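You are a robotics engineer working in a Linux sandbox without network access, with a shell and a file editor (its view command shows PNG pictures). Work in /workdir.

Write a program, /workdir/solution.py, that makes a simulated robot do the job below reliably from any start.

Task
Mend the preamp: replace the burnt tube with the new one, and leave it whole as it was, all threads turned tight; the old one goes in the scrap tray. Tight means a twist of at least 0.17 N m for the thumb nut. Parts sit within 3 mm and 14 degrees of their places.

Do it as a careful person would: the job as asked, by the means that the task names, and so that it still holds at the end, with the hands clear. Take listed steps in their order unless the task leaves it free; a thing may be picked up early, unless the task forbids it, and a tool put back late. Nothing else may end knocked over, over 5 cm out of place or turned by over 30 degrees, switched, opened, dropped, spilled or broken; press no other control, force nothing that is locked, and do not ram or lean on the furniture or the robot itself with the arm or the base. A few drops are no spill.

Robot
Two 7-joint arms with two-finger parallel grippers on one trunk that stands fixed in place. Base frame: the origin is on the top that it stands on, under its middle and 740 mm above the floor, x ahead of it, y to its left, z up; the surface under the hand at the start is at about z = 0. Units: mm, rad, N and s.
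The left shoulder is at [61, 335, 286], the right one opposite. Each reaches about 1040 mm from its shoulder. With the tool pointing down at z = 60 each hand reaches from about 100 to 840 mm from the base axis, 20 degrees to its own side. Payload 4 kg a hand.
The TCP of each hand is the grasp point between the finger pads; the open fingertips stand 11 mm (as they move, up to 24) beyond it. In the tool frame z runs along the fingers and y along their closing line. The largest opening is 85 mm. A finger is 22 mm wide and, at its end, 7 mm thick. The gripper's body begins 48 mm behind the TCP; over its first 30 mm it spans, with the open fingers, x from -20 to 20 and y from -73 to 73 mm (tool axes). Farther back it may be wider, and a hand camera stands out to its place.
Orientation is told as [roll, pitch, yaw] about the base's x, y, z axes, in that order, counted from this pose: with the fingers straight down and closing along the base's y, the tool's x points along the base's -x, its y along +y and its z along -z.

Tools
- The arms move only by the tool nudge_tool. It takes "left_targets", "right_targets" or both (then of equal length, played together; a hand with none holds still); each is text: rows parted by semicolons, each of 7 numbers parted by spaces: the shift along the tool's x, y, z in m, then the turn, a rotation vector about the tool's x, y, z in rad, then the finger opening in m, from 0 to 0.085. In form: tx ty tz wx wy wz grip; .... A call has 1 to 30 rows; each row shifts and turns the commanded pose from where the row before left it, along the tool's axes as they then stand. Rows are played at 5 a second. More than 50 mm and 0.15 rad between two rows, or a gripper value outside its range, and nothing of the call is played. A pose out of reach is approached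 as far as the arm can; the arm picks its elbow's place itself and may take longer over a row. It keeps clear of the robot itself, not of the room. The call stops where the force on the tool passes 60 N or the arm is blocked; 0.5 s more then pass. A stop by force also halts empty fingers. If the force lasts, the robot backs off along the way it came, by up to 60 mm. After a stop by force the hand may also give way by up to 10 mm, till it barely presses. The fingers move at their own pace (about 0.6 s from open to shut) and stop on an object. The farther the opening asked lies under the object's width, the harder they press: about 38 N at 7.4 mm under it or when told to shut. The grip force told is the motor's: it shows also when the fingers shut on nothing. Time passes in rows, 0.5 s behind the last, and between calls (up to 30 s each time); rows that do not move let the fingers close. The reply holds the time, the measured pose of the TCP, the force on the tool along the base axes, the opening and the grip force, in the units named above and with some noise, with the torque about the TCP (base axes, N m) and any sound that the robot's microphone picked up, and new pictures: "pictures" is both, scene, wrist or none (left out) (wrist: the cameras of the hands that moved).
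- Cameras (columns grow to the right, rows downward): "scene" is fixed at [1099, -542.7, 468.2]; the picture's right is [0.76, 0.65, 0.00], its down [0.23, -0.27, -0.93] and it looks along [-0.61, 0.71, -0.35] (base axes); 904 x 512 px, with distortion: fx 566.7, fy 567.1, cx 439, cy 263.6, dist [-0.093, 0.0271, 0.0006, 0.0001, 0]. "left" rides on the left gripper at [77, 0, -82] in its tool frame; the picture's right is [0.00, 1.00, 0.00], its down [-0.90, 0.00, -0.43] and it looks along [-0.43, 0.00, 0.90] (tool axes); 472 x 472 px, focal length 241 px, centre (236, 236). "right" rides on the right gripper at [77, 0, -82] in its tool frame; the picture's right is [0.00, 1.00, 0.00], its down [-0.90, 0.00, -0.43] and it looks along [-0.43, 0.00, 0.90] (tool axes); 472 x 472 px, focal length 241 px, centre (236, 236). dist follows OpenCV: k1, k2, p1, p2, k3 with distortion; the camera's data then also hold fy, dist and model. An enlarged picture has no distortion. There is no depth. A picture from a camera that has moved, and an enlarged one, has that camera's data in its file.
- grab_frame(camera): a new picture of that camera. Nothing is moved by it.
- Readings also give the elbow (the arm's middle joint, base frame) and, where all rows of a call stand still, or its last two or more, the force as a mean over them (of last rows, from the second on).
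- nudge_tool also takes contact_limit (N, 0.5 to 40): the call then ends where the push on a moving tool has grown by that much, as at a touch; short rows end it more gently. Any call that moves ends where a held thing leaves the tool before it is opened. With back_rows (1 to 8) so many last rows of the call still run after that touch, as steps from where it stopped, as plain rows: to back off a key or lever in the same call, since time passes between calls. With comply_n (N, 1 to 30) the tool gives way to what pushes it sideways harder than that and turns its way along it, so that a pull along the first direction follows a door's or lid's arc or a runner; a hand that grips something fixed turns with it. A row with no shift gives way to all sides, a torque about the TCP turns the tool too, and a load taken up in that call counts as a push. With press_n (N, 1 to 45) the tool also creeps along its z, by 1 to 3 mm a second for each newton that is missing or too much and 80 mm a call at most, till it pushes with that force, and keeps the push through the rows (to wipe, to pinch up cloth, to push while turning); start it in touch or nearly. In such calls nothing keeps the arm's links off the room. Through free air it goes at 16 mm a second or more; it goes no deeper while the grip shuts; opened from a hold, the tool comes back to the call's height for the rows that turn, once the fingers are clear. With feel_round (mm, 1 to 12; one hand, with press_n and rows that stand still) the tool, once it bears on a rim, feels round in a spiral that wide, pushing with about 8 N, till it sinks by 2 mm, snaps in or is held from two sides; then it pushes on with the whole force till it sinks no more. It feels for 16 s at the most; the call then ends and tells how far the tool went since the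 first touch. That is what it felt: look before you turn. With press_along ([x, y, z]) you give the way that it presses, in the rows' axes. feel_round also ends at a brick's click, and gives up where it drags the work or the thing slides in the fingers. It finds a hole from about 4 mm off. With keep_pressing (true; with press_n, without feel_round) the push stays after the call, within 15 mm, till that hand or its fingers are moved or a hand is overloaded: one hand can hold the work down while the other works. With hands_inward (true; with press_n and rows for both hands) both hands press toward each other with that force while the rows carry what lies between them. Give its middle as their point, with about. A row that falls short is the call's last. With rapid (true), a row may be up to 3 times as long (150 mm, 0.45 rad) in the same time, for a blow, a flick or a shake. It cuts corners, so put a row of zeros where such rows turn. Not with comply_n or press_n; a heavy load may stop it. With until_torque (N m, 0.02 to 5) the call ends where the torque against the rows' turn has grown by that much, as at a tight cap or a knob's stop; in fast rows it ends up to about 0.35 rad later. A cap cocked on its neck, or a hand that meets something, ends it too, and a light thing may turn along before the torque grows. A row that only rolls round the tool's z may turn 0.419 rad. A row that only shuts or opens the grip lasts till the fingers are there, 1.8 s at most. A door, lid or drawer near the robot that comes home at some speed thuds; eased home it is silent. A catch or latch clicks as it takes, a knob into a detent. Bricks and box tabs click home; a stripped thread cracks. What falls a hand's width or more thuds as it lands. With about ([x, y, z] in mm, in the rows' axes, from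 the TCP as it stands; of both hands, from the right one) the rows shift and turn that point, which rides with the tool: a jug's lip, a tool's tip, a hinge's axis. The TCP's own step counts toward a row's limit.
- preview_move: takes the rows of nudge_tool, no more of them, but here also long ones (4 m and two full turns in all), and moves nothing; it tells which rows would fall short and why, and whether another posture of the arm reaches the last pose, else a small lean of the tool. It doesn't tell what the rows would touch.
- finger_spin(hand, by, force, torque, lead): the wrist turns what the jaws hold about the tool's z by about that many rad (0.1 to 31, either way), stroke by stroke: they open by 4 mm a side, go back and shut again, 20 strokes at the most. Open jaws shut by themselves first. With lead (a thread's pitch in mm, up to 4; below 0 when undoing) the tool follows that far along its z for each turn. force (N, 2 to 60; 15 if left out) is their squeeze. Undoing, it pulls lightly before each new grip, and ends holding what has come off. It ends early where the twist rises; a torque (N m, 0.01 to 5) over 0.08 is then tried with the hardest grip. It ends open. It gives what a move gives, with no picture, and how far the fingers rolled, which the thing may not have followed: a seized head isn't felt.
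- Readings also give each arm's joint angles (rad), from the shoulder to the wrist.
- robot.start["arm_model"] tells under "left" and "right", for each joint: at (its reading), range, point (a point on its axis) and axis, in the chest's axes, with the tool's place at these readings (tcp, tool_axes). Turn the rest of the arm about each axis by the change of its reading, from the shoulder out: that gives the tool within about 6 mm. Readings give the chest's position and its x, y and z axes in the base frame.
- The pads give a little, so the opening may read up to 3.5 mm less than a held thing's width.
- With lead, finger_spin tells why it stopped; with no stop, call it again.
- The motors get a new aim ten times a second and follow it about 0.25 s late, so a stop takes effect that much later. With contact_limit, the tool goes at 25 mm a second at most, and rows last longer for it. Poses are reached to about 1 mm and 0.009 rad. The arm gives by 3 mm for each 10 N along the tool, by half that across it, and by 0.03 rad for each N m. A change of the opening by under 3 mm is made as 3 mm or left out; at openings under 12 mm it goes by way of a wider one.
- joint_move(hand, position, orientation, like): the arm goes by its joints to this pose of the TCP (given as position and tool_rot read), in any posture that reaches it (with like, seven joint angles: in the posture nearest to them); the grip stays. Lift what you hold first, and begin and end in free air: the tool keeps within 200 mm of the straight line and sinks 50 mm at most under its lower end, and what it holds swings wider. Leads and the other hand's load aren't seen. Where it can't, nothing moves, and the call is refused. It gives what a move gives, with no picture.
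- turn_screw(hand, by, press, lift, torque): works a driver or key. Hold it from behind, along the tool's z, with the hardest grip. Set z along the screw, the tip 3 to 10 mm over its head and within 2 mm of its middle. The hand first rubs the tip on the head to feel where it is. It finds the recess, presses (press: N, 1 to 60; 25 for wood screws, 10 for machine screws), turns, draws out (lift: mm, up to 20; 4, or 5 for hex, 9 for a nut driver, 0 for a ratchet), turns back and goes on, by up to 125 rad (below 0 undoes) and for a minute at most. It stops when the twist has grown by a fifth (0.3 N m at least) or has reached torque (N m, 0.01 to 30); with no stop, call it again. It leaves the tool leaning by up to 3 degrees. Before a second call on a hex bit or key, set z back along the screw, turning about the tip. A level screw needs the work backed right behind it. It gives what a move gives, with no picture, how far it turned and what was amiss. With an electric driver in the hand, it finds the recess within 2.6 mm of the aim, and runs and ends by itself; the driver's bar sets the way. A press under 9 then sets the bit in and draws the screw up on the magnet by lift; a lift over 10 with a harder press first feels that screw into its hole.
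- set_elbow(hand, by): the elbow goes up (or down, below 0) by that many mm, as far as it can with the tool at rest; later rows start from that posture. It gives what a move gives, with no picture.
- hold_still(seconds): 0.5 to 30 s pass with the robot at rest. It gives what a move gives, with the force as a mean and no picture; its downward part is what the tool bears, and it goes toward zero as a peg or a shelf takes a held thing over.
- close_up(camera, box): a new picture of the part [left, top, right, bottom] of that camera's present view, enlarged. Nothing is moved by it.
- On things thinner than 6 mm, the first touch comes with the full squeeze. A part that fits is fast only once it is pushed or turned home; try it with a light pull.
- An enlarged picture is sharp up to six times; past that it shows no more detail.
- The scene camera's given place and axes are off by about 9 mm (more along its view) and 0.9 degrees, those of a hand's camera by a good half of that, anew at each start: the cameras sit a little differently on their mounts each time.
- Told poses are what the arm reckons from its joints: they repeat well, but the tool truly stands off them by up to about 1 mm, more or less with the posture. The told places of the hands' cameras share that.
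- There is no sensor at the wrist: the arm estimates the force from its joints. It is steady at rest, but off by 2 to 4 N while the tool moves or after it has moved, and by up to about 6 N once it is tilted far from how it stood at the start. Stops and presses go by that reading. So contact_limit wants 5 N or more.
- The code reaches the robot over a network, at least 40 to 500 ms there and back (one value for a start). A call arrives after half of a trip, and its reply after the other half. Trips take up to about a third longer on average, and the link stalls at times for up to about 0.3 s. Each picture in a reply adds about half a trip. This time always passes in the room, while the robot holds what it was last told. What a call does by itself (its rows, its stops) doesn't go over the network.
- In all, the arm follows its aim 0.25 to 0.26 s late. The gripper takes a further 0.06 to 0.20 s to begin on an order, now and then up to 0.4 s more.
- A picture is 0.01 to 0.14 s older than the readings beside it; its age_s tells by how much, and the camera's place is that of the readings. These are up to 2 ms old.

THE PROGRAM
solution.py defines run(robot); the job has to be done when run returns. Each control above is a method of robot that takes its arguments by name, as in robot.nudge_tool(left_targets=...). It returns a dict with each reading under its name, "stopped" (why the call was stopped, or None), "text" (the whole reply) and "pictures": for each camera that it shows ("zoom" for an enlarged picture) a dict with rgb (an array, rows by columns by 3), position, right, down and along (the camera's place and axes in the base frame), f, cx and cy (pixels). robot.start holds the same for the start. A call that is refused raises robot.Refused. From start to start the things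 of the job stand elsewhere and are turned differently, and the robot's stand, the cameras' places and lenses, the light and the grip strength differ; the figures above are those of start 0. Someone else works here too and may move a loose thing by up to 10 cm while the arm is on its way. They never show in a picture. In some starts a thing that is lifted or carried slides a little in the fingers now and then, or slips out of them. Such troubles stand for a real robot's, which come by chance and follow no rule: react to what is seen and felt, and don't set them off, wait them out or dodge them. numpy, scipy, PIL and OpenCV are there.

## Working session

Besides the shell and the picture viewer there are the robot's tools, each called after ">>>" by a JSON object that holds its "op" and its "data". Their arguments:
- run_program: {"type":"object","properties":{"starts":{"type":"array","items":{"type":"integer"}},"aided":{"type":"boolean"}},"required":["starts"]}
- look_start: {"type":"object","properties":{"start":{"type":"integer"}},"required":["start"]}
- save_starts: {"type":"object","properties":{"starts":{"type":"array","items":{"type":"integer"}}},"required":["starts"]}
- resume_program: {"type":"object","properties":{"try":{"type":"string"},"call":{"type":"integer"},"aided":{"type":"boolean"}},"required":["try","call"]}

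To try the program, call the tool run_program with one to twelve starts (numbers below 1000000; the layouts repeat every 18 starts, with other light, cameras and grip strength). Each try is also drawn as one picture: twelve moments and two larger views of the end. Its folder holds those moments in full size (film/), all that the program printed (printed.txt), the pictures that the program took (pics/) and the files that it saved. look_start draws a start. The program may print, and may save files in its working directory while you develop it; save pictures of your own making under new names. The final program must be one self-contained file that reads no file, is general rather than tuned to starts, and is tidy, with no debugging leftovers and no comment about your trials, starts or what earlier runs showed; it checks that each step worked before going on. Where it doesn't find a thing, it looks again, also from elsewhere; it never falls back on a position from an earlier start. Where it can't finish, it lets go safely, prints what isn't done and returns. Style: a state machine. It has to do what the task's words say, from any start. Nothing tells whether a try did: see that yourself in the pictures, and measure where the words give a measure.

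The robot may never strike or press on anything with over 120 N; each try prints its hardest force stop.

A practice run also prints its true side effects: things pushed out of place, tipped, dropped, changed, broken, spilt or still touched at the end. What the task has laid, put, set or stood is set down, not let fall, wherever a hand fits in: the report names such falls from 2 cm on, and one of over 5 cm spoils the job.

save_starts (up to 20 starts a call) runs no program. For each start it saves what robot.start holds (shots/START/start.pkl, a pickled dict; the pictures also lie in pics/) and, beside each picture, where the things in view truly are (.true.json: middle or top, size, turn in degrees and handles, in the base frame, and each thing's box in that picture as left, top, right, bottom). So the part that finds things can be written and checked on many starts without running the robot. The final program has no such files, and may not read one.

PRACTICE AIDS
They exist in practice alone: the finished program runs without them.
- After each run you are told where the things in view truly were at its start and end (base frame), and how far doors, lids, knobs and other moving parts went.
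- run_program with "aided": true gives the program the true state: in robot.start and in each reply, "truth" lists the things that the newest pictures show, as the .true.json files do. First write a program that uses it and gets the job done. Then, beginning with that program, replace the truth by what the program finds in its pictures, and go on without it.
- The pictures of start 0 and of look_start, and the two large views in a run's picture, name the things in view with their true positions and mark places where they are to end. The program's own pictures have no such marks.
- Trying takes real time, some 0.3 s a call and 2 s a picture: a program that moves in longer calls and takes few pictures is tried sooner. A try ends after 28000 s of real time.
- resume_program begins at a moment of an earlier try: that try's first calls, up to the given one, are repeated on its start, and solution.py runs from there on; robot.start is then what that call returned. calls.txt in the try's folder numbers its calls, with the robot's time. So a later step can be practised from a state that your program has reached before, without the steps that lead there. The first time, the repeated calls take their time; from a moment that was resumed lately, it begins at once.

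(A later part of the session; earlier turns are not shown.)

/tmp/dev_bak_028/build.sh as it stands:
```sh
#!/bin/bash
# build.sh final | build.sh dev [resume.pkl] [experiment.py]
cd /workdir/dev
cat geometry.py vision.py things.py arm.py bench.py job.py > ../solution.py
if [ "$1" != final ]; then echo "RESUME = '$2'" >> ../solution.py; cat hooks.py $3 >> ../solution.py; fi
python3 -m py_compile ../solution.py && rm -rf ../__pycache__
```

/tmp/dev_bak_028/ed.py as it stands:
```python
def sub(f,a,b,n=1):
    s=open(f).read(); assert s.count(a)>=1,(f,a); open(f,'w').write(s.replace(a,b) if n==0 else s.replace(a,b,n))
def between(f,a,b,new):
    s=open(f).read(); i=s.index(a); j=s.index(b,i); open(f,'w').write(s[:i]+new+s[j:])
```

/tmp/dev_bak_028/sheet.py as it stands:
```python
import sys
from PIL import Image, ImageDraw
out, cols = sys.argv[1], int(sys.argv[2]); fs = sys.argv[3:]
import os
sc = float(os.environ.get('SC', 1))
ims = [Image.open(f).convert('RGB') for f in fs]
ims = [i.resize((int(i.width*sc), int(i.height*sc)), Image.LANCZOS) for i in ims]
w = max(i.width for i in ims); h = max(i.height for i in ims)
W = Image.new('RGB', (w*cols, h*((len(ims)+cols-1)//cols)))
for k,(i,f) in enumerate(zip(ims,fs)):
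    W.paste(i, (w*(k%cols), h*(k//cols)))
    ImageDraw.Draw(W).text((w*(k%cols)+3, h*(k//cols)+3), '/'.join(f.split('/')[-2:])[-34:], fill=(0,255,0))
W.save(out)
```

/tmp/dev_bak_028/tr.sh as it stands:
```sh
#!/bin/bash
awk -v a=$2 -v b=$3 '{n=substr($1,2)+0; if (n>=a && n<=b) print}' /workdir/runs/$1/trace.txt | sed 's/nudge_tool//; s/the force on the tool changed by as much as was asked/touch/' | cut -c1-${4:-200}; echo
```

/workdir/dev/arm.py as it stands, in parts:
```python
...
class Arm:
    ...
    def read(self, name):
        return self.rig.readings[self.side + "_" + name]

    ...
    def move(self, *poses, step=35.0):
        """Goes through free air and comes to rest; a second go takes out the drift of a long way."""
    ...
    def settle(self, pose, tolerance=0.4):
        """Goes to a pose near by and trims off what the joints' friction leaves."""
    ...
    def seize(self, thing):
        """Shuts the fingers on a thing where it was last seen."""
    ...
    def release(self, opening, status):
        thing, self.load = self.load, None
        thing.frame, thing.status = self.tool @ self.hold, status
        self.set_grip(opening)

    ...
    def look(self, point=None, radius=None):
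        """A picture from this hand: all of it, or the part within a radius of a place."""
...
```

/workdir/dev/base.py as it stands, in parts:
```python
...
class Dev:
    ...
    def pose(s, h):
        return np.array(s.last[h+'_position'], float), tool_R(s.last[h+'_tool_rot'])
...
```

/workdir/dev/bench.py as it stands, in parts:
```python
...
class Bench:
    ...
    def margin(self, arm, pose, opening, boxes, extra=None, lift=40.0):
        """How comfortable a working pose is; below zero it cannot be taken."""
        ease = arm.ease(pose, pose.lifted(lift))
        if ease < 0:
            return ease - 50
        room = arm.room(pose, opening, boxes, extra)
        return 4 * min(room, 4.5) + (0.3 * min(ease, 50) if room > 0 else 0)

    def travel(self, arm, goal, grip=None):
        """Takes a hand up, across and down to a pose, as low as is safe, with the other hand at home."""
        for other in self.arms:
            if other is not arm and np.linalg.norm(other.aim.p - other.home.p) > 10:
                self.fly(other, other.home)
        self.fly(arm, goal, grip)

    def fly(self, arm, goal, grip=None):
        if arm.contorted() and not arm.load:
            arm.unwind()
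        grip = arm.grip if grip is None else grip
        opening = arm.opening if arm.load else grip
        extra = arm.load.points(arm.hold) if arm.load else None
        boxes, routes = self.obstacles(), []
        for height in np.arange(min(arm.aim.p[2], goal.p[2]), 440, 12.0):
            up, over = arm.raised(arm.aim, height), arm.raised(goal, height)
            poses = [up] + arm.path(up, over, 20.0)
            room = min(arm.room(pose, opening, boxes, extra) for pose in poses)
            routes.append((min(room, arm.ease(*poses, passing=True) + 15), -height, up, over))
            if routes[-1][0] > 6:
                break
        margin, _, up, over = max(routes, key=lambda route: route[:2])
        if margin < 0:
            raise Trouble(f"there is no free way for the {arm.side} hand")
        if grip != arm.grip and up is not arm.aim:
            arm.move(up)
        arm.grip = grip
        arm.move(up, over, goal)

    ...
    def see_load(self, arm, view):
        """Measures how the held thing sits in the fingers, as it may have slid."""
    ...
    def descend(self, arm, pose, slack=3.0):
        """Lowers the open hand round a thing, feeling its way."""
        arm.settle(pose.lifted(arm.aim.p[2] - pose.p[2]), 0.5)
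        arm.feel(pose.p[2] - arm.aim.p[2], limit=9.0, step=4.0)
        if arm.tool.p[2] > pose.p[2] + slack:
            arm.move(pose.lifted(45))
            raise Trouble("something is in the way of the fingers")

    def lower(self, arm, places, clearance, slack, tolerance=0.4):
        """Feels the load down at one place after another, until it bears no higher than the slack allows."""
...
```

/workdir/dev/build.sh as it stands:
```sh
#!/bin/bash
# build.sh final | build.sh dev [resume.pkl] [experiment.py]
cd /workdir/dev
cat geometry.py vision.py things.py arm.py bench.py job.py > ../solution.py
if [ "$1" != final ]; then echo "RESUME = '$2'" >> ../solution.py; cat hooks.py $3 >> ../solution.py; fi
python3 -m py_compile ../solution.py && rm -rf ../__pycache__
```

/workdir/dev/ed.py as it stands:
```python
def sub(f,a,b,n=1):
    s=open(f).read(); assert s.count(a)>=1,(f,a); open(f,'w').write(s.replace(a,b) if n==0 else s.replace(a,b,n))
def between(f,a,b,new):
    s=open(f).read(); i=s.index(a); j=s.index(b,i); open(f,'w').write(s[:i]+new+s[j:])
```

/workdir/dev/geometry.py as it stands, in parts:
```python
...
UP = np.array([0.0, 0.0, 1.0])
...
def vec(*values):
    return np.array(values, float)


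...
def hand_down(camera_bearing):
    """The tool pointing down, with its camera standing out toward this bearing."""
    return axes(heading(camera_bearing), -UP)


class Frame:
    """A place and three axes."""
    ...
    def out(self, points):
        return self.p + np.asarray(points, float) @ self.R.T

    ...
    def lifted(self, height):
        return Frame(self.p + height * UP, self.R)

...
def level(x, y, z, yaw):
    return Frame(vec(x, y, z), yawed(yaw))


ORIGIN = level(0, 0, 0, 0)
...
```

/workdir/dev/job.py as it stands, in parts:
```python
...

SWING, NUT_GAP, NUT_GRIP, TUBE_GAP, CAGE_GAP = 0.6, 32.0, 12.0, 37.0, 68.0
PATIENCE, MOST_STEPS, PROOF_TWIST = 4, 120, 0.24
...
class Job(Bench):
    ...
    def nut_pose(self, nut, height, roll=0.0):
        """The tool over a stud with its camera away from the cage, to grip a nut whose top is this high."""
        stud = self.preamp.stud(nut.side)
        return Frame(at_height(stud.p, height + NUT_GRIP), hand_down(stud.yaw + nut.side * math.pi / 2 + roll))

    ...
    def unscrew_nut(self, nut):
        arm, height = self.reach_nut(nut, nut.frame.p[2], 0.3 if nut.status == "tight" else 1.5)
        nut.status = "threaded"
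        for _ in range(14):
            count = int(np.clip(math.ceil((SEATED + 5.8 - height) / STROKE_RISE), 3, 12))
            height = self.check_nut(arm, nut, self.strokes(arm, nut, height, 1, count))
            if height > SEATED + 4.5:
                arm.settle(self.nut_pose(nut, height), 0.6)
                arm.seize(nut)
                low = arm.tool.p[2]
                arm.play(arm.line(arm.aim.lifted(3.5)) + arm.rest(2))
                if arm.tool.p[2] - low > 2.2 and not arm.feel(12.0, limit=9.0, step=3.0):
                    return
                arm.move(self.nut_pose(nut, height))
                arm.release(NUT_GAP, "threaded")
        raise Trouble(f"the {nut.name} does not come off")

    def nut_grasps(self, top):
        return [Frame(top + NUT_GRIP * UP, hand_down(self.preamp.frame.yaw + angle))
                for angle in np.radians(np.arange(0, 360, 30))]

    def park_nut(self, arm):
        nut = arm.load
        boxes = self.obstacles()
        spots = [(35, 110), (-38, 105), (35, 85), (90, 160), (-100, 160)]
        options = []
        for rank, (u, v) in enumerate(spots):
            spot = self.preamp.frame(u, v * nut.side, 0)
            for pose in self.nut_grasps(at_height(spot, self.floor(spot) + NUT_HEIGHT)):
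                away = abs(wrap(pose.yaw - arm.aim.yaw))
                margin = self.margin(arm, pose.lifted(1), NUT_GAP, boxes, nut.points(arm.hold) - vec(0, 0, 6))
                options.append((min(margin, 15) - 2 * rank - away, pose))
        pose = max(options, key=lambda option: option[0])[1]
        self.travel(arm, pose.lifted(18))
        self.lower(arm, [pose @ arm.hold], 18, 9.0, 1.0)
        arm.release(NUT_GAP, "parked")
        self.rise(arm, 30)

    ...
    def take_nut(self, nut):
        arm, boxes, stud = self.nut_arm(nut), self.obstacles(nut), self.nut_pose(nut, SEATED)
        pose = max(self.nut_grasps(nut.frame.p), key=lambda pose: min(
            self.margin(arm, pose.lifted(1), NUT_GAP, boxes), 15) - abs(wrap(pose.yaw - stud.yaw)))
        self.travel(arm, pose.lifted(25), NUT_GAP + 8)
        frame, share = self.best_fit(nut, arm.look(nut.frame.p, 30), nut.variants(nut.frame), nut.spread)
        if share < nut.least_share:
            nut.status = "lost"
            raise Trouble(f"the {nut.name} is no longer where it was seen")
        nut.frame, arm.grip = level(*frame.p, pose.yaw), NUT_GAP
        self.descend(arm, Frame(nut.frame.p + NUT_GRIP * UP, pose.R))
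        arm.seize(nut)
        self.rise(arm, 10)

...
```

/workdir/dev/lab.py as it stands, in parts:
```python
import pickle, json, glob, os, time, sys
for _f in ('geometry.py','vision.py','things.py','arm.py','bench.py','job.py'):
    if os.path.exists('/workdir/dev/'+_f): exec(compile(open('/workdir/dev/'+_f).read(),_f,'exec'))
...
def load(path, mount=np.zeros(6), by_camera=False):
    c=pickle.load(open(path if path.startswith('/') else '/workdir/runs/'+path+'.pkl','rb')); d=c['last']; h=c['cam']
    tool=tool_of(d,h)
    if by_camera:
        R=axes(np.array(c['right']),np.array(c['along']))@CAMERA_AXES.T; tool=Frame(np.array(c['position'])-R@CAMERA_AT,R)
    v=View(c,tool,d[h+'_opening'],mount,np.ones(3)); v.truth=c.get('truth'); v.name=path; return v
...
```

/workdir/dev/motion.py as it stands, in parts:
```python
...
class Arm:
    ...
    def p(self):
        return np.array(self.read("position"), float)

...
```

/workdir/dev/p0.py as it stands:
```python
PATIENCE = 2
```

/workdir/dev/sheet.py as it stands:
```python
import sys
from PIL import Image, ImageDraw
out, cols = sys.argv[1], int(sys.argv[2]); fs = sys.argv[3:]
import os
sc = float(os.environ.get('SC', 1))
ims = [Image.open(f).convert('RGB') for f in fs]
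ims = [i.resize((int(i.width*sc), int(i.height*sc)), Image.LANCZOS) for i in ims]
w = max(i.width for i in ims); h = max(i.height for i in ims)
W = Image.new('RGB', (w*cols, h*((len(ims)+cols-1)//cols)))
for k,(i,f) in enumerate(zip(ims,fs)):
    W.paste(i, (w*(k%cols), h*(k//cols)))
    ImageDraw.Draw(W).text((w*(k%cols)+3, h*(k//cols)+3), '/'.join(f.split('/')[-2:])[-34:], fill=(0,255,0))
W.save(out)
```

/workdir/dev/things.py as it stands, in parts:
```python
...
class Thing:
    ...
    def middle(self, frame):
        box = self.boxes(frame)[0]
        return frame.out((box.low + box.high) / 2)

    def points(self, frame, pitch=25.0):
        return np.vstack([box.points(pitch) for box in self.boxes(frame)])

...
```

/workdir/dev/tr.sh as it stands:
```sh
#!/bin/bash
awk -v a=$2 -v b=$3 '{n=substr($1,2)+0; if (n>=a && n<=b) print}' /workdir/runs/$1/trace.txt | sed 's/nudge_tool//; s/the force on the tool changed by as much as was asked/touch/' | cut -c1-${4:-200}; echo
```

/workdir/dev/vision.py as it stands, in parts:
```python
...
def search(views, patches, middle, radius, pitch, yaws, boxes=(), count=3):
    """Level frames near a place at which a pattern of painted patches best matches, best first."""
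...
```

```bash
cd /workdir/dev && sed -n '/take_nut right/,/screw_nut right/p' ../runs/030_start36/log.txt | cut -c1-150; grep -B1 -A3 "park_nut" ../runs/030_start36/log.txt | head -8 | cut -c1-150; SC=1 python3 sheet.py /tmp/a.png 3 ../runs/030_start36/f05[2-5]_*.jpg;  ./tr.sh 030_start36 220 232 150
```

```text
c219 t589 take_nut right thumb nut
   fit052 v043 take_nut:right_thumb_nut 0.57 [ 0.1 -4.8 -0. ] [-0.  0.  0.] 
c228 t605 start_nut right
   fit053 v044 see_preamp:preamp 0.74 [ 0.36 -0.58 -0.9 ]
   fit054 v045 see_load:right_thumb_nut 1.00 [-5.1 -0.3  7.4] [ 0.  -0.5  0. ] SLID
   fit055 v045 start_nut:stud 0.36 [-0.48 -0.78]
   c235 right [555.2 -89.2 106.9] [-0.9  1.4  1.1] 24.9  stopped in row 12 (right hand): touch
c236 t616 screw_nut right thumb nut
   fit019 v018 see_nut_on_stud:right_thumb_nut 0.90 [ 0.73 -0.82]
c81 t248 park_nut right
   c84 right [ 591.1 -100.5   96.8] [-1.3  0.9  2.7] 24.9  stopped in row 12 (right hand): touch
c86 t257 unscrew_nut left thumb nut
   fit020 v019 see_preamp:preamp 0.92 [-1.19 -0.73  0.62]
--
   fit028 v023 see_nut_on_stud:left_thumb_nut 0.99 [0.59 0.31]
c118 t404 park_nut left
c220 t593.5  left 18 {} p [518.2 490.5 349.7] yaw 0.00 tilt 0.00 off [-1.8  0.5 -0.3] 0.003 F [ 1.6  1.2 -0.9] Mz 0.08 o 68.4 g 0.0 j [-0.57  0.45 -0.
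c221 t594.5  left 2 {} p [520.2 489.1 350.6] yaw 0.00 tilt 0.00 off [ 0.2 -0.9  0.6] 0.003 F [ 0.3  0.4 -0.5] Mz 0.05 o 68.4 g 0.0 j [-0.56  0.45 -0.3
c222 t598.7  right 17 {} p [ 592.4 -100.3  122.7] yaw -1.56 tilt 0.01 off [ 1.3 -0.1  0.5] 0.007 F [-1.   2.2  0.8] Mz 0.06 o 39.7 g 0.0 j [ 0.58  0.8
c224 t600.1  right 2 {} p [ 592.6 -105.1  123.1] yaw -1.56 tilt 0.01 off [ 1.5 -0.1  0.9] 0.008 F [ 0.   1.8 -0.3] Mz 0.02 o 31.6 g 0.0 j [ 0.57  0.81
c225 t601.1  right 2 {} p [ 591.2 -105.   123. ] yaw -1.56 tilt 0.01 off [ 1.6 -0.   0.8] 0.007 F [ 0.   2.4 -0.1] Mz 0.04 o 31.6 g 0.1 j [ 0.57  0.8 
c226 t603.1  right 7 {'contact_limit': 9.0} p [ 591.  -105.1   97.9] yaw -1.56 tilt 0.01 off [ 1.4 -0.1  0.7] 0.007 F [0.3 1.9 1.1] Mz 0.02 o 31.6 g 0
c227 t604.4  right 2 {} p [ 590.8 -105.1   97.7] yaw -1.56 tilt 0.01 off [ 1.2 -0.1  0.5] 0.007 F [0.1 1.9 1.5] Mz 0.01 o 24.9 g 34.0 j [ 0.57  0.83  
c228 t605.4  right 2 {} p [ 591.1 -104.5  107.7] yaw -1.56 tilt 0.01 off [1.5 0.5 0.5] 0.007 F [ 1.   1.8 -0.7] Mz 0.00 o 24.9 g 35.5 j [ 0.57  0.82  
c229 t607.0  right 5 {} p [558.  -84.  137.4] yaw -1.56 tilt 0.01 off [ 1.3 -0.3  0.4] 0.007 F [0.2 1.2 0.7] Mz 0.01 o 24.9 g 34.1 j [ 0.64  0.74  0.3
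c232 t609.4  right 4 {} p [556.5 -89.3 118.5] yaw -1.56 tilt 0.01 off [ 1.1 -0.1  0.7] 0.005 F [0.1 1.  2. ] Mz 0.09 o 24.9 g 34.9 j [ 0.65  0.76  0.3
```

View /tmp/a.png

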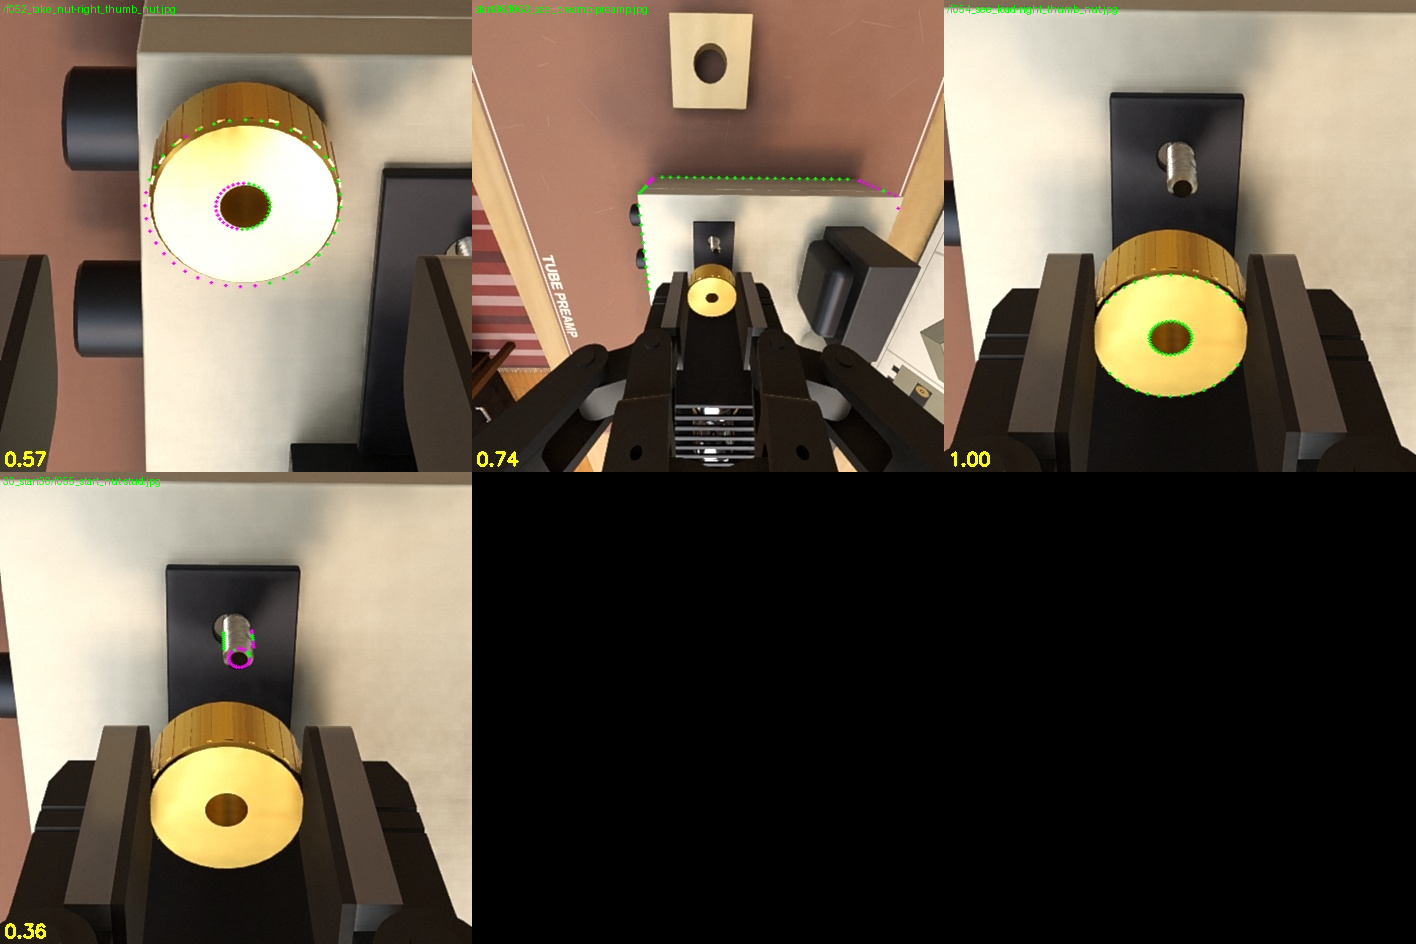

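```bash
cd /workdir/dev && python3 - <<'E'
from ed import *
sub('job.py','SWING, NUT_GAP, NUT_GRIP, TUBE_GAP, CAGE_GAP = 0.6, 32.0, 12.0, 37.0, 68.0','NUT_GAP, TUBE_GAP, CAGE_GAP = 32.0, 37.0, 68.0\nSWING, NUT_GRIP, NUT_HOLD = 0.6, 12.0, 9.5')
sub('job.py','''                arm.settle(self.nut_pose(nut, height), 0.6)
                arm.seize(nut)
''','''                pose = self.nut_pose(nut, height + NUT_HOLD - NUT_GRIP)
                arm.settle(pose, 0.6)
                arm.seize(nut)
''')
sub('job.py','''                arm.move(self.nut_pose(nut, height))
                arm.release(NUT_GAP, "threaded")''','''                arm.move(pose)
                arm.release(NUT_GAP, "threaded")''')
sub('job.py','Frame(top + NUT_GRIP * UP, hand_down(self.preamp','Frame(top + NUT_HOLD * UP, hand_down(self.preamp')
sub('job.py','margin = self.margin(arm, pose.lifted(1), NUT_GAP, boxes, nut.points(arm.hold) - vec(0, 0, 6))','margin = self.margin(arm, pose.lifted(4), NUT_GAP, boxes, nut.points(ORIGIN.lifted(NUT_HOLD + 10)))')
sub('job.py','''        self.travel(arm, pose.lifted(18))
        self.lower(arm, [pose @ arm.hold], 18, 9.0, 1.0)
        arm.release(NUT_GAP, "parked")
''','''        self.travel(arm, pose.lifted(20))
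        self.see_load(arm, arm.look(nut.middle(arm.tool @ arm.hold), 35))
        place = level(*pose.lifted(-NUT_HOLD).p, (arm.aim @ arm.hold).yaw)
        self.lower(arm, [place], 8, 6.0, 1.0)
        arm.release(NUT_GAP, "parked")
        nut.frame = level(*nut.frame.p[:2], place.p[2], 0)
''')
sub('job.py','self.margin(arm, pose.lifted(1), NUT_GAP, boxes), 15)','self.margin(arm, pose.lifted(4), NUT_GAP, boxes), 15)')
sub('job.py','self.descend(arm, Frame(nut.frame.p + NUT_GRIP * UP, pose.R))','self.descend(arm, Frame(nut.frame.p + NUT_HOLD * UP, pose.R))')
sub('bench.py','''        extra = arm.load.points(arm.hold) if arm.load else None
''','''        extra = np.vstack([arm.load.points(arm.hold) + slide * UP for slide in (0, 10)]) if arm.load else None
''')
E
python3 - <<'E'
import glob,re
for f in sorted(glob.glob('/workdir/runs/0[23][09]_*/log.txt')):
    if not re.search('/0(29|30)_',f): continue
    L=open(f).read(); out=[]
    for blk in re.split(r'\n(?=c\d+ t)',L):
        w=blk.split()[2] if len(blk.split())>2 else ''
        if w in('start_nut','fit_cage','plug_new_tube','set_down_new_tube'):
            m=re.search(r'stud (\S+)',blk)
            out.append('%s:%d%s'%(w[:4],blk.count('touch'),'(%s)'%m.group(1) if m else ''))
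    print(f.split('/')[3],*out)
E
```

```text
029_start1 set_:1 plug:2 fit_:1 star:1(0.78) star:1(0.93)
029_start10 set_:1 plug:2 fit_:1 star:1(0.80) star:1(0.88)
029_start11 set_:1
029_start13 set_:1 plug:2 fit_:1 star:1(0.80) star:1(0.95)
029_start16 set_:1 plug:2 fit_:1 star:1(0.80) star:1(0.75)
029_start2 set_:1 set_:1 plug:2 fit_:1 star:1(0.72) star:1(0.93)
029_start3 set_:1 plug:2 fit_:1 star:1(0.82) star:1(0.88)
029_start9 set_:1 plug:2 fit_:1 star:1(0.80) star:1(0.82)
030_start14 set_:1 set_:1 plug:2 fit_:1 star:1(0.80) star:1(0.87)
030_start15 set_:1 plug:2 fit_:1 star:1(1.00) star:1(0.80)
030_start17 set_:1 plug:2 fit_:2 star:1(0.82) star:1(0.80)
030_start29 set_:1 plug:2 fit_:1 star:3(0.85) star:1(0.79)
030_start36 set_:1 plug:2 fit_:1 star:1(0.36) star:1(1.00)
030_start40 set_:1 plug:2 fit_:1 star:1(0.65) star:1(0.97)
030_start41 set_:0
030_start42 set_:1 plug:2 fit_:1 star:1(0.95) star:1(0.95)
030_start43 set_:1 plug:2 fit_:1 star:1(0.82) star:1(0.75)
030_start44 set_:1 plug:2 fit_:1 star:1(0.75) star:1(0.97)
030_start47 set_:1 plug:2 fit_:1 star:1(0.93) star:1(0.95)
030_start48 set_:0 plug:2 fit_:1 star:1(0.90) star:1(0.75)
```

```bash
cd /workdir/dev && python3 - <<'E'
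from ed import *
sub('job.py','nut.points(ORIGIN.lifted(NUT_HOLD + 10)))','nut.points(arm.hold) - 3 * UP)')
E
./build.sh dev "" p0.py
```

```text
(no output)
```

>>> {"op": "run_program", "data": {"starts": [54,55,56,57,58,59,60,61,62,63,64,65]}}

```text
start 54: the program ran to its end; ended at 1004 s after 338 calls; force stops 0; side effects: none; picture: runs/031_start54/film.png
truly, at the start (base frame, mm): tube cage middle [555.0, 10.0, 106.0], turned 90.0 degrees; tube middle [555.0, -15.0, 96.0], turned 90.0 degrees; tube middle [584.0, -240.0, 24.0], turned -90.0 degrees; thumb nut middle [555.0, -84.0, 73.0], turned 90.0 degrees; thumb nut middle [555.0, 104.0, 73.0], turned 90.0 degrees; burnt tube middle [555.0, 35.0, 96.0], turned 90.0 degrees; scrap tray top [560.0, 225.0, 13.0], turned 90.0 degrees; preamp leaflet middle [250.0, 20.0, 133.0], turned 90.0 degrees; tube preamp middle [527.0, 10.0, 61.0], turned 90.0 degrees; scrap tray middle [560.0, 225.0, 20.0], turned 90.0 degrees; brown work board middle [560.0, 20.0, 13.0], turned 90.0 degrees
truly, at the end (base frame, mm): tube cage middle [555.0, 11.0, 106.0], turned 90.0 degrees; tube middle [555.0, -15.0, 96.0], turned 90.0 degrees; tube middle [555.0, 35.0, 96.0], turned 91.0 degrees; thumb nut middle [555.0, -84.0, 73.0], turned -51.0 degrees; thumb nut middle [555.0, 104.0, 73.0], turned 20.0 degrees; burnt tube middle [563.0, 218.0, 28.0], turned -93.0 degrees; scrap tray top [559.0, 225.0, 13.0], turned 90.0 degrees; teal band shirt middle [351.0, 581.0, 35.0], its own corners (two of the hem, then the upper outer ends) [[291.0, 557.0, 1.0], [341.0, 604.0, 1.0], [457.0, 571.0, 1.0], [375.0, 542.0, 1.0]], the middle of its top edge [367.0, 560.0, 77.0], 17% lying open;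 scrap tray middle [559.0, 225.0, 20.0], turned 90.0 degrees
The preamp is mended.

start 55: the program ran to its end; ended at 1112 s after 326 calls; force stops 0; side effects: none; picture: runs/031_start55/film.png
truly, at the start (base frame, mm): tube cage middle [555.0, 60.0, 106.0], turned 90.0 degrees; tube middle [555.0, 35.0, 96.0], turned 90.0 degrees; tube middle [599.0, -233.0, 19.0], turned -156.0 degrees; thumb nut middle [555.0, -34.0, 73.0], turned 90.0 degrees; thumb nut middle [555.0, 154.0, 73.0], turned 90.0 degrees; burnt tube middle [555.0, 85.0, 96.0], turned 90.0 degrees; scrap tray top [560.0, 275.0, 13.0], turned 90.0 degrees; preamp leaflet middle [250.0, 70.0, 133.0], turned 90.0 degrees; tube preamp middle [527.0, 60.0, 61.0], turned 90.0 degrees
truly, at the end (base frame, mm): tube cage middle [556.0, 60.0, 106.0], turned 90.0 degrees; tube middle [556.0, 35.0, 96.0], turned 90.0 degrees; tube middle [556.0, 85.0, 96.0], turned 90.0 degrees; thumb nut middle [556.0, -34.0, 73.0], turned -42.0 degrees; thumb nut middle [556.0, 154.0, 73.0], turned -48.0 degrees; burnt tube middle [563.0, 275.0, 28.0], turned -93.0 degrees; scrap tray top [560.0, 275.0, 13.0], turned 90.0 degrees; teal band shirt middle [351.0, 631.0, 35.0], its own corners (two of the hem, then the upper outer ends) [[291.0, 607.0, 1.0], [342.0, 654.0, 1.0], [457.0, 620.0, 1.0], [376.0, 592.0, 1.0]], the middle of its top edge [367.0, 610.0, 77.0], 17% lying open; scrap tray middle [560.0, 275.0, 20.0], turned 90.0 degrees
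The preamp is mended.

start 56: the program ran to its end; ended at 1064 s after 356 calls; force stops 0; side effects: none; picture: runs/031_start56/film.png
truly, at the start (base frame, mm): tube cage middle [555.0, 10.0, 106.0], turned 90.0 degrees; tube middle [555.0, -15.0, 96.0], turned 90.0 degrees; tube middle [522.0, -169.0, 24.0], turned -12.0 degrees; thumb nut middle [555.0, -84.0, 73.0], turned 90.0 degrees; thumb nut middle [555.0, 104.0, 73.0], turned 90.0 degrees; burnt tube middle [555.0, 35.0, 96.0], turned 90.0 degrees; scrap tray top [560.0, 225.0, 13.0], turned 90.0 degrees; tube preamp middle [527.0, 10.0, 61.0], turned 90.0 degrees; preamp leaflet middle [250.0, 20.0, 133.0], turned 90.0 degrees; scrap tray middle [560.0, 225.0, 20.0], turned 90.0 degrees; brown work board middle [560.0, 20.0, 13.0], turned 90.0 degrees
truly, at the end (base frame, mm): tube cage middle [556.0, 11.0, 106.0], turned 90.0 degrees; tube middle [556.0, -15.0, 96.0], turned 90.0 degrees; tube middle [556.0, 35.0, 96.0], turned 90.0 degrees; thumb nut middle [556.0, -84.0, 73.0], turned 20.0 degrees; thumb nut middle [556.0, 104.0, 73.0], turned 27.0 degrees; burnt tube middle [564.0, 225.0, 28.0], turned -93.0 degrees; scrap tray top [560.0, 225.0, 13.0], turned 90.0 degrees; teal band shirt middle [351.0, 581.0, 35.0], its own corners (two of the hem, then the upper outer ends) [[291.0, 557.0, 1.0], [341.0, 604.0, 1.0], [457.0, 571.0, 1.0], [375.0, 542.0, 1.0]], the middle of its top edge [367.0, 560.0, 77.0], 17% lying open; scrap tray middle [560.0, 225.0, 20.0], turned 90.0 degrees
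The preamp is mended.

start 57: the program ran to its end; ended at 989 s after 332 calls; force stops 0; side effects: none; picture: runs/031_start57/film.png
truly, at the start (base frame, mm): tube cage middle [555.0, 10.0, 106.0], turned 90.0 degrees; tube middle [555.0, -15.0, 96.0], turned 90.0 degrees; tube middle [463.0, -213.0, 24.0], turned -141.0 degrees; thumb nut middle [555.0, -84.0, 73.0], turned 90.0 degrees; thumb nut middle [555.0, 104.0, 73.0], turned 90.0 degrees; burnt tube middle [555.0, 35.0, 96.0], turned 90.0 degrees; scrap tray top [560.0, 225.0, 13.0], turned 90.0 degrees; preamp leaflet middle [250.0, 20.0, 133.0], turned 90.0 degrees; tube preamp middle [527.0, 10.0, 61.0], turned 90.0 degrees; brown work board middle [560.0, 20.0, 13.0], turned 90.0 degrees; scrap tray middle [560.0, 225.0, 20.0], turned 90.0 degrees
truly, at the end (base frame, mm): tube cage middle [557.0, 10.0, 106.0], turned 90.0 degrees; tube middle [556.0, -15.0, 96.0], turned 90.0 degrees; tube middle [556.0, 35.0, 96.0], turned 91.0 degrees; thumb nut middle [556.0, -84.0, 73.0], turned -106.0 degrees; thumb nut middle [556.0, 104.0, 73.0], turned -43.0 degrees; burnt tube middle [564.0, 227.0, 28.0], turned -92.0 degrees; scrap tray top [560.0, 225.0, 13.0], turned 90.0 degrees; teal band shirt middle [351.0, 581.0, 35.0], its own corners (two of the hem, then the upper outer ends) [[291.0, 557.0, 1.0], [342.0, 604.0, 1.0], [457.0, 570.0, 1.0], [376.0, 542.0, 1.0]], the middle of its top edge [367.0, 560.0, 77.0], 17% lying open; scrap tray middle [560.0, 225.0, 20.0], turned 90.0 degrees
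The preamp is mended.

start 58: the program ran to its end; ended at 1027 s after 330 calls; force stops 0; side effects: none; picture: runs/031_start58/film.png
truly, at the start (base frame, mm): tube cage middle [555.0, -40.0, 106.0], turned 90.0 degrees; tube middle [555.0, -65.0, 96.0], turned 90.0 degrees; tube middle [507.0, -346.0, 15.0], turned -96.0 degrees; thumb nut middle [555.0, -134.0, 73.0], turned 90.0 degrees; thumb nut middle [555.0, 54.0, 73.0], turned 90.0 degrees; burnt tube middle [555.0, -15.0, 96.0], turned 90.0 degrees; scrap tray top [560.0, 175.0, 13.0], turned 90.0 degrees; preamp leaflet middle [250.0, -30.0, 133.0], turned 90.0 degrees; tube preamp middle [527.0, -40.0, 61.0], turned 90.0 degrees; scrap tray middle [560.0, 175.0, 20.0], turned 90.0 degrees; brown work board middle [560.0, -30.0, 13.0], turned 90.0 degrees
truly, at the end (base frame, mm): tube cage middle [557.0, -39.0, 106.0], turned 90.0 degrees; tube middle [556.0, -65.0, 96.0], turned 90.0 degrees; tube middle [556.0, -15.0, 96.0], turned 89.0 degrees; thumb nut middle [556.0, -134.0, 73.0], turned -51.0 degrees; thumb nut middle [556.0, 54.0, 73.0], turned -45.0 degrees; burnt tube middle [563.0, 174.0, 28.0], turned -94.0 degrees; scrap tray top [560.0, 175.0, 13.0], turned 90.0 degrees; teal band shirt middle [351.0, 531.0, 35.0], its own corners (two of the hem, then the upper outer ends) [[291.0, 507.0, 1.0], [341.0, 554.0, 1.0], [457.0, 521.0, 1.0], [375.0, 492.0, 1.0]], the middle of its top edge [367.0, 510.0, 77.0], 17% lying open
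The preamp is mended.

start 59: the program ran to its end; ended at 1258 s after 399 calls; force stops 0; side effects: none; picture: runs/031_start59/film.png
truly, at the start (base frame, mm): tube cage middle [456.0, 46.0, 106.0], turned 135.0 degrees; tube middle [474.0, 28.0, 96.0], turned 135.0 degrees; tube middle [731.0, -155.0, 15.0], turned 170.0 degrees; thumb nut middle [523.0, -21.0, 73.0], turned 135.0 degrees; thumb nut middle [390.0, 112.0, 73.0], turned 135.0 degrees; burnt tube middle [438.0, 64.0, 96.0], turned 135.0 degrees; scrap tray top [308.0, 202.0, 13.0], turned 135.0 degrees; preamp leaflet middle [234.0, -162.0, 133.0], turned 135.0 degrees; tube preamp middle [436.0, 26.0, 61.0], turned 135.0 degrees; scrap tray middle [308.0, 202.0, 20.0], turned 135.0 degrees; brown work board middle [453.0, 57.0, 13.0], turned 135.0 degrees
truly, at the end (base frame, mm): tube cage middle [456.0, 50.0, 106.0], turned 134.0 degrees; tube middle [473.0, 32.0, 96.0], turned 134.0 degrees; tube middle [438.0, 68.0, 96.0], turned 136.0 degrees; thumb nut middle [521.0, -17.0, 73.0], turned -73.0 degrees; thumb nut middle [389.0, 117.0, 73.0], turned 50.0 degrees; burnt tube middle [308.0, 203.0, 28.0], turned -43.0 degrees; scrap tray top [308.0, 202.0, 13.0], turned 135.0 degrees
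screw_nut: the left thumb nut does not get tight
The preamp is mended.

start 60: the program ran to its end; ended at 1131 s after 395 calls; force stops 0; side effects: none; picture: runs/031_start60/film.png
truly, at the start (base frame, mm): tube cage middle [555.0, 60.0, 106.0], turned 90.0 degrees; tube middle [555.0, 35.0, 96.0], turned 90.0 degrees; tube middle [634.0, -122.0, 24.0], turned -93.0 degrees; thumb nut middle [555.0, -34.0, 73.0], turned 90.0 degrees; thumb nut middle [555.0, 154.0, 73.0], turned 90.0 degrees; burnt tube middle [555.0, 85.0, 96.0], turned 90.0 degrees; scrap tray top [560.0, 275.0, 13.0], turned 90.0 degrees; preamp leaflet middle [250.0, 70.0, 133.0], turned 90.0 degrees; scrap tray middle [560.0, 275.0, 20.0], turned 90.0 degrees; tube preamp middle [527.0, 60.0, 61.0], turned 90.0 degrees; brown work board middle [560.0, 70.0, 13.0], turned 90.0 degrees
truly, at the end (base frame, mm): tube cage middle [556.0, 59.0, 106.0], turned 90.0 degrees; tube middle [556.0, 34.0, 96.0], turned 90.0 degrees; tube middle [556.0, 84.0, 96.0], turned 90.0 degrees; thumb nut middle [556.0, -35.0, 73.0], turned -44.0 degrees; thumb nut middle [581.0, 170.0, 76.0], turned -88.0 degrees; burnt tube middle [562.0, 274.0, 28.0], turned -94.0 degrees; scrap tray top [560.0, 275.0, 13.0], turned 90.0 degrees; teal band shirt middle [351.0, 631.0, 35.0], its own corners (two of the hem, then the upper outer ends) [[291.0, 607.0, 1.0], [342.0, 654.0, 1.0], [457.0, 620.0, 1.0], [376.0, 592.0, 1.0]], the middle of its top edge [367.0, 610.0, 77.0], 17% lying open; scrap tray middle [560.0, 275.0, 20.0], turned 90.0 degrees
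start_nut: the left thumb nut has left the fingers
see_nut_on_stud: the left thumb nut is not seen on its stud
refind_nut: the left thumb nut is nowhere to be seen
see_nut_on_stud: the left thumb nut is not seen on its stud
refind_nut: the left thumb nut is nowhere to be seen
see_nut_on_stud: the left thumb nut is not seen on its stud
refind_nut: the left thumb nut is nowhere to be seen
Not done: the left thumb nut is lost, not tight.

start 61: the program ran to its end; ended at 1019 s after 326 calls; force stops 0; side effects: none; picture: runs/031_start61/film.png
truly, at the start (base frame, mm): tube cage middle [555.0, 110.0, 106.0], turned 90.0 degrees; tube middle [555.0, 85.0, 96.0], turned 90.0 degrees; tube middle [562.0, -293.0, 15.0], turned 96.0 degrees; thumb nut middle [555.0, 16.0, 73.0], turned 90.0 degrees; thumb nut middle [555.0, 204.0, 73.0], turned 90.0 degrees; burnt tube middle [555.0, 135.0, 96.0], turned 90.0 degrees; scrap tray top [560.0, 325.0, 13.0], turned 90.0 degrees; preamp leaflet middle [250.0, 120.0, 133.0], turned 90.0 degrees; tube preamp middle [527.0, 110.0, 61.0], turned 90.0 degrees; brown work board middle [560.0, 120.0, 13.0], turned 90.0 degrees
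truly, at the end (base frame, mm): tube cage middle [556.0, 111.0, 106.0], turned 90.0 degrees; tube middle [555.0, 85.0, 96.0], turned 90.0 degrees; tube middle [556.0, 135.0, 96.0], turned 91.0 degrees; thumb nut middle [555.0, 16.0, 73.0], turned -40.0 degrees; thumb nut middle [556.0, 204.0, 73.0], turned -44.0 degrees; burnt tube middle [557.0, 325.0, 28.0], turned -78.0 degrees; scrap tray top [560.0, 325.0, 13.0], turned 90.0 degrees; scrap tray middle [560.0, 325.0, 20.0], turned 90.0 degrees; teal band shirt middle [351.0, 681.0, 35.0], its own corners (two of the hem, then the upper outer ends) [[291.0, 657.0, 1.0], [342.0, 704.0, 1.0], [457.0, 670.0, 1.0], [376.0, 642.0, 1.0]], the middle of its top edge [367.0, 660.0, 77.0], 17% lying open
The preamp is mended.

start 62: the program ran to its end; ended at 1051 s after 329 calls; force stops 0; side effects: none; picture: runs/031_start62/film.png
truly, at the start (base frame, mm): tube cage middle [505.0, 60.0, 106.0], turned 90.0 degrees; tube middle [505.0, 35.0, 96.0], turned 90.0 degrees; tube middle [442.0, -199.0, 22.0], turned -145.0 degrees; thumb nut middle [505.0, -34.0, 73.0], turned 90.0 degrees; thumb nut middle [505.0, 154.0, 73.0], turned 90.0 degrees; burnt tube middle [505.0, 85.0, 96.0], turned 90.0 degrees; scrap tray top [510.0, 275.0, 13.0], turned 90.0 degrees; preamp leaflet middle [200.0, 69.0, 133.0], turned 90.0 degrees; tube preamp middle [477.0, 60.0, 61.0], turned 90.0 degrees; scrap tray middle [510.0, 275.0, 20.0], turned 90.0 degrees; brown work board middle [510.0, 70.0, 13.0], turned 90.0 degrees
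truly, at the end (base frame, mm): tube cage middle [507.0, 59.0, 106.0], turned 90.0 degrees; tube middle [506.0, 35.0, 96.0], turned 90.0 degrees; tube middle [506.0, 85.0, 96.0], turned 92.0 degrees; thumb nut middle [506.0, -34.0, 73.0], turned 27.0 degrees; thumb nut middle [506.0, 154.0, 73.0], turned 27.0 degrees; burnt tube middle [511.0, 274.0, 28.0], turned -86.0 degrees; scrap tray top [510.0, 275.0, 13.0], turned 90.0 degrees; scrap tray middle [510.0, 275.0, 20.0], turned 90.0 degrees; teal band shirt middle [301.0, 631.0, 35.0], its own corners (two of the hem, then the upper outer ends) [[241.0, 607.0, 1.0], [292.0, 654.0, 1.0], [407.0, 620.0, 1.0], [326.0, 592.0, 1.0]], the middle of its top edge [317.0, 610.0, 77.0], 17% lying open
The preamp is mended.

start 63: the program ran to its end; ended at 1030 s after 317 calls; force stops 0; side effects: none; picture: runs/031_start63/film.png
truly, at the start (base frame, mm): tube cage middle [505.0, 10.0, 106.0], turned 90.0 degrees; tube middle [505.0, -15.0, 96.0], turned 90.0 degrees; tube middle [434.0, -194.0, 24.0], turned -93.0 degrees; thumb nut middle [505.0, -84.0, 73.0], turned 90.0 degrees; thumb nut middle [505.0, 104.0, 73.0], turned 90.0 degrees; burnt tube middle [505.0, 35.0, 96.0], turned 90.0 degrees; scrap tray top [510.0, 225.0, 13.0], turned 90.0 degrees; preamp leaflet middle [200.0, 20.0, 133.0], turned 90.0 degrees; tube preamp middle [477.0, 10.0, 61.0], turned 90.0 degrees; brown work board middle [510.0, 20.0, 13.0], turned 90.0 degrees; scrap tray middle [510.0, 225.0, 20.0], turned 90.0 degrees
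truly, at the end (base frame, mm): tube cage middle [505.0, 11.0, 106.0], turned 90.0 degrees; tube middle [505.0, -15.0, 96.0], turned 90.0 degrees; tube middle [505.0, 35.0, 96.0], turned 92.0 degrees; thumb nut middle [505.0, -84.0, 73.0], turned 25.0 degrees; thumb nut middle [505.0, 104.0, 73.0], turned 22.0 degrees; burnt tube middle [509.0, 225.0, 28.0], turned -86.0 degrees; teal band shirt middle [301.0, 581.0, 35.0], its own corners (two of the hem, then the upper outer ends) [[241.0, 557.0, 1.0], [292.0, 604.0, 1.0], [407.0, 570.0, 1.0], [326.0, 542.0, 1.0]], the middle of its top edge [317.0, 560.0, 77.0], 17% lying open; scrap tray middle [510.0, 225.0, 20.0], turned 90.0 degrees
The preamp is mended.

start 64: the program ran to its end; ended at 1064 s after 328 calls; force stops 0; side effects: none; picture: runs/031_start64/film.png
truly, at the start (base frame, mm): tube cage middle [456.0, 46.0, 106.0], turned 135.0 degrees; tube middle [474.0, 28.0, 96.0], turned 135.0 degrees; tube middle [683.0, -129.0, 19.0], turned 12.0 degrees; thumb nut middle [523.0, -21.0, 73.0], turned 135.0 degrees; thumb nut middle [390.0, 112.0, 73.0], turned 135.0 degrees; burnt tube middle [438.0, 64.0, 96.0], turned 135.0 degrees; scrap tray top [308.0, 202.0, 13.0], turned 135.0 degrees; preamp leaflet middle [234.0, -162.0, 133.0], turned 135.0 degrees; tube preamp middle [436.0, 26.0, 61.0], turned 135.0 degrees; scrap tray middle [308.0, 202.0, 20.0], turned 135.0 degrees; brown work board middle [453.0, 57.0, 13.0], turned 135.0 degrees
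truly, at the end (base frame, mm): tube cage middle [457.0, 46.0, 106.0], turned 135.0 degrees; tube middle [474.0, 29.0, 96.0], turned 135.0 degrees; tube middle [439.0, 64.0, 96.0], turned 136.0 degrees; thumb nut middle [523.0, -20.0, 73.0], turned -5.0 degrees; thumb nut middle [390.0, 113.0, 73.0], turned 73.0 degrees; burnt tube middle [307.0, 204.0, 28.0], turned -43.0 degrees; scrap tray top [308.0, 201.0, 13.0], turned 135.0 degrees
The preamp is mended.

start 65: the program ran to its end; ended at 1063 s after 395 calls; force stops 0; side effects: none; picture: runs/031_start65/film.png
truly, at the start (base frame, mm): tube cage middle [456.0, 46.0, 106.0], turned 135.0 degrees; tube middle [474.0, 28.0, 96.0], turned 135.0 degrees; tube middle [643.0, -178.0, 15.0], turned -122.0 degrees; thumb nut middle [523.0, -21.0, 73.0], turned 135.0 degrees; thumb nut middle [390.0, 112.0, 73.0], turned 135.0 degrees; burnt tube middle [438.0, 64.0, 96.0], turned 135.0 degrees; scrap tray top [308.0, 202.0, 13.0], turned 135.0 degrees; preamp leaflet middle [234.0, -162.0, 133.0], turned 135.0 degrees; scrap tray middle [308.0, 202.0, 20.0], turned 135.0 degrees; tube preamp middle [436.0, 26.0, 61.0], turned 135.0 degrees; brown work board middle [453.0, 57.0, 13.0], turned 135.0 degrees
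truly, at the end (base frame, mm): tube cage middle [456.0, 45.0, 106.0], turned 135.0 degrees; tube middle [474.0, 28.0, 96.0], turned 135.0 degrees; tube middle [438.0, 63.0, 96.0], turned 136.0 degrees; thumb nut middle [523.0, -20.0, 74.0], turned -128.0 degrees; thumb nut middle [402.0, 146.0, 71.0], turned 94.0 degrees; burnt tube middle [308.0, 204.0, 28.0], turned -43.0 degrees; scrap tray top [307.0, 201.0, 13.0], turned 135.0 degrees
start_nut: the right thumb nut has left the fingers
see_nut_on_stud: the right thumb nut is not seen on its stud
take_nut: the right thumb nut is no longer where it was seen
screw_nut: the right thumb nut is not seen on its stud
screw_nut: the right thumb nut does not get tight
screw_nut: the right thumb nut is not seen on its stud
Not done: the right thumb nut is threaded, not tight; the left thumb nut is parked, not tight.
```

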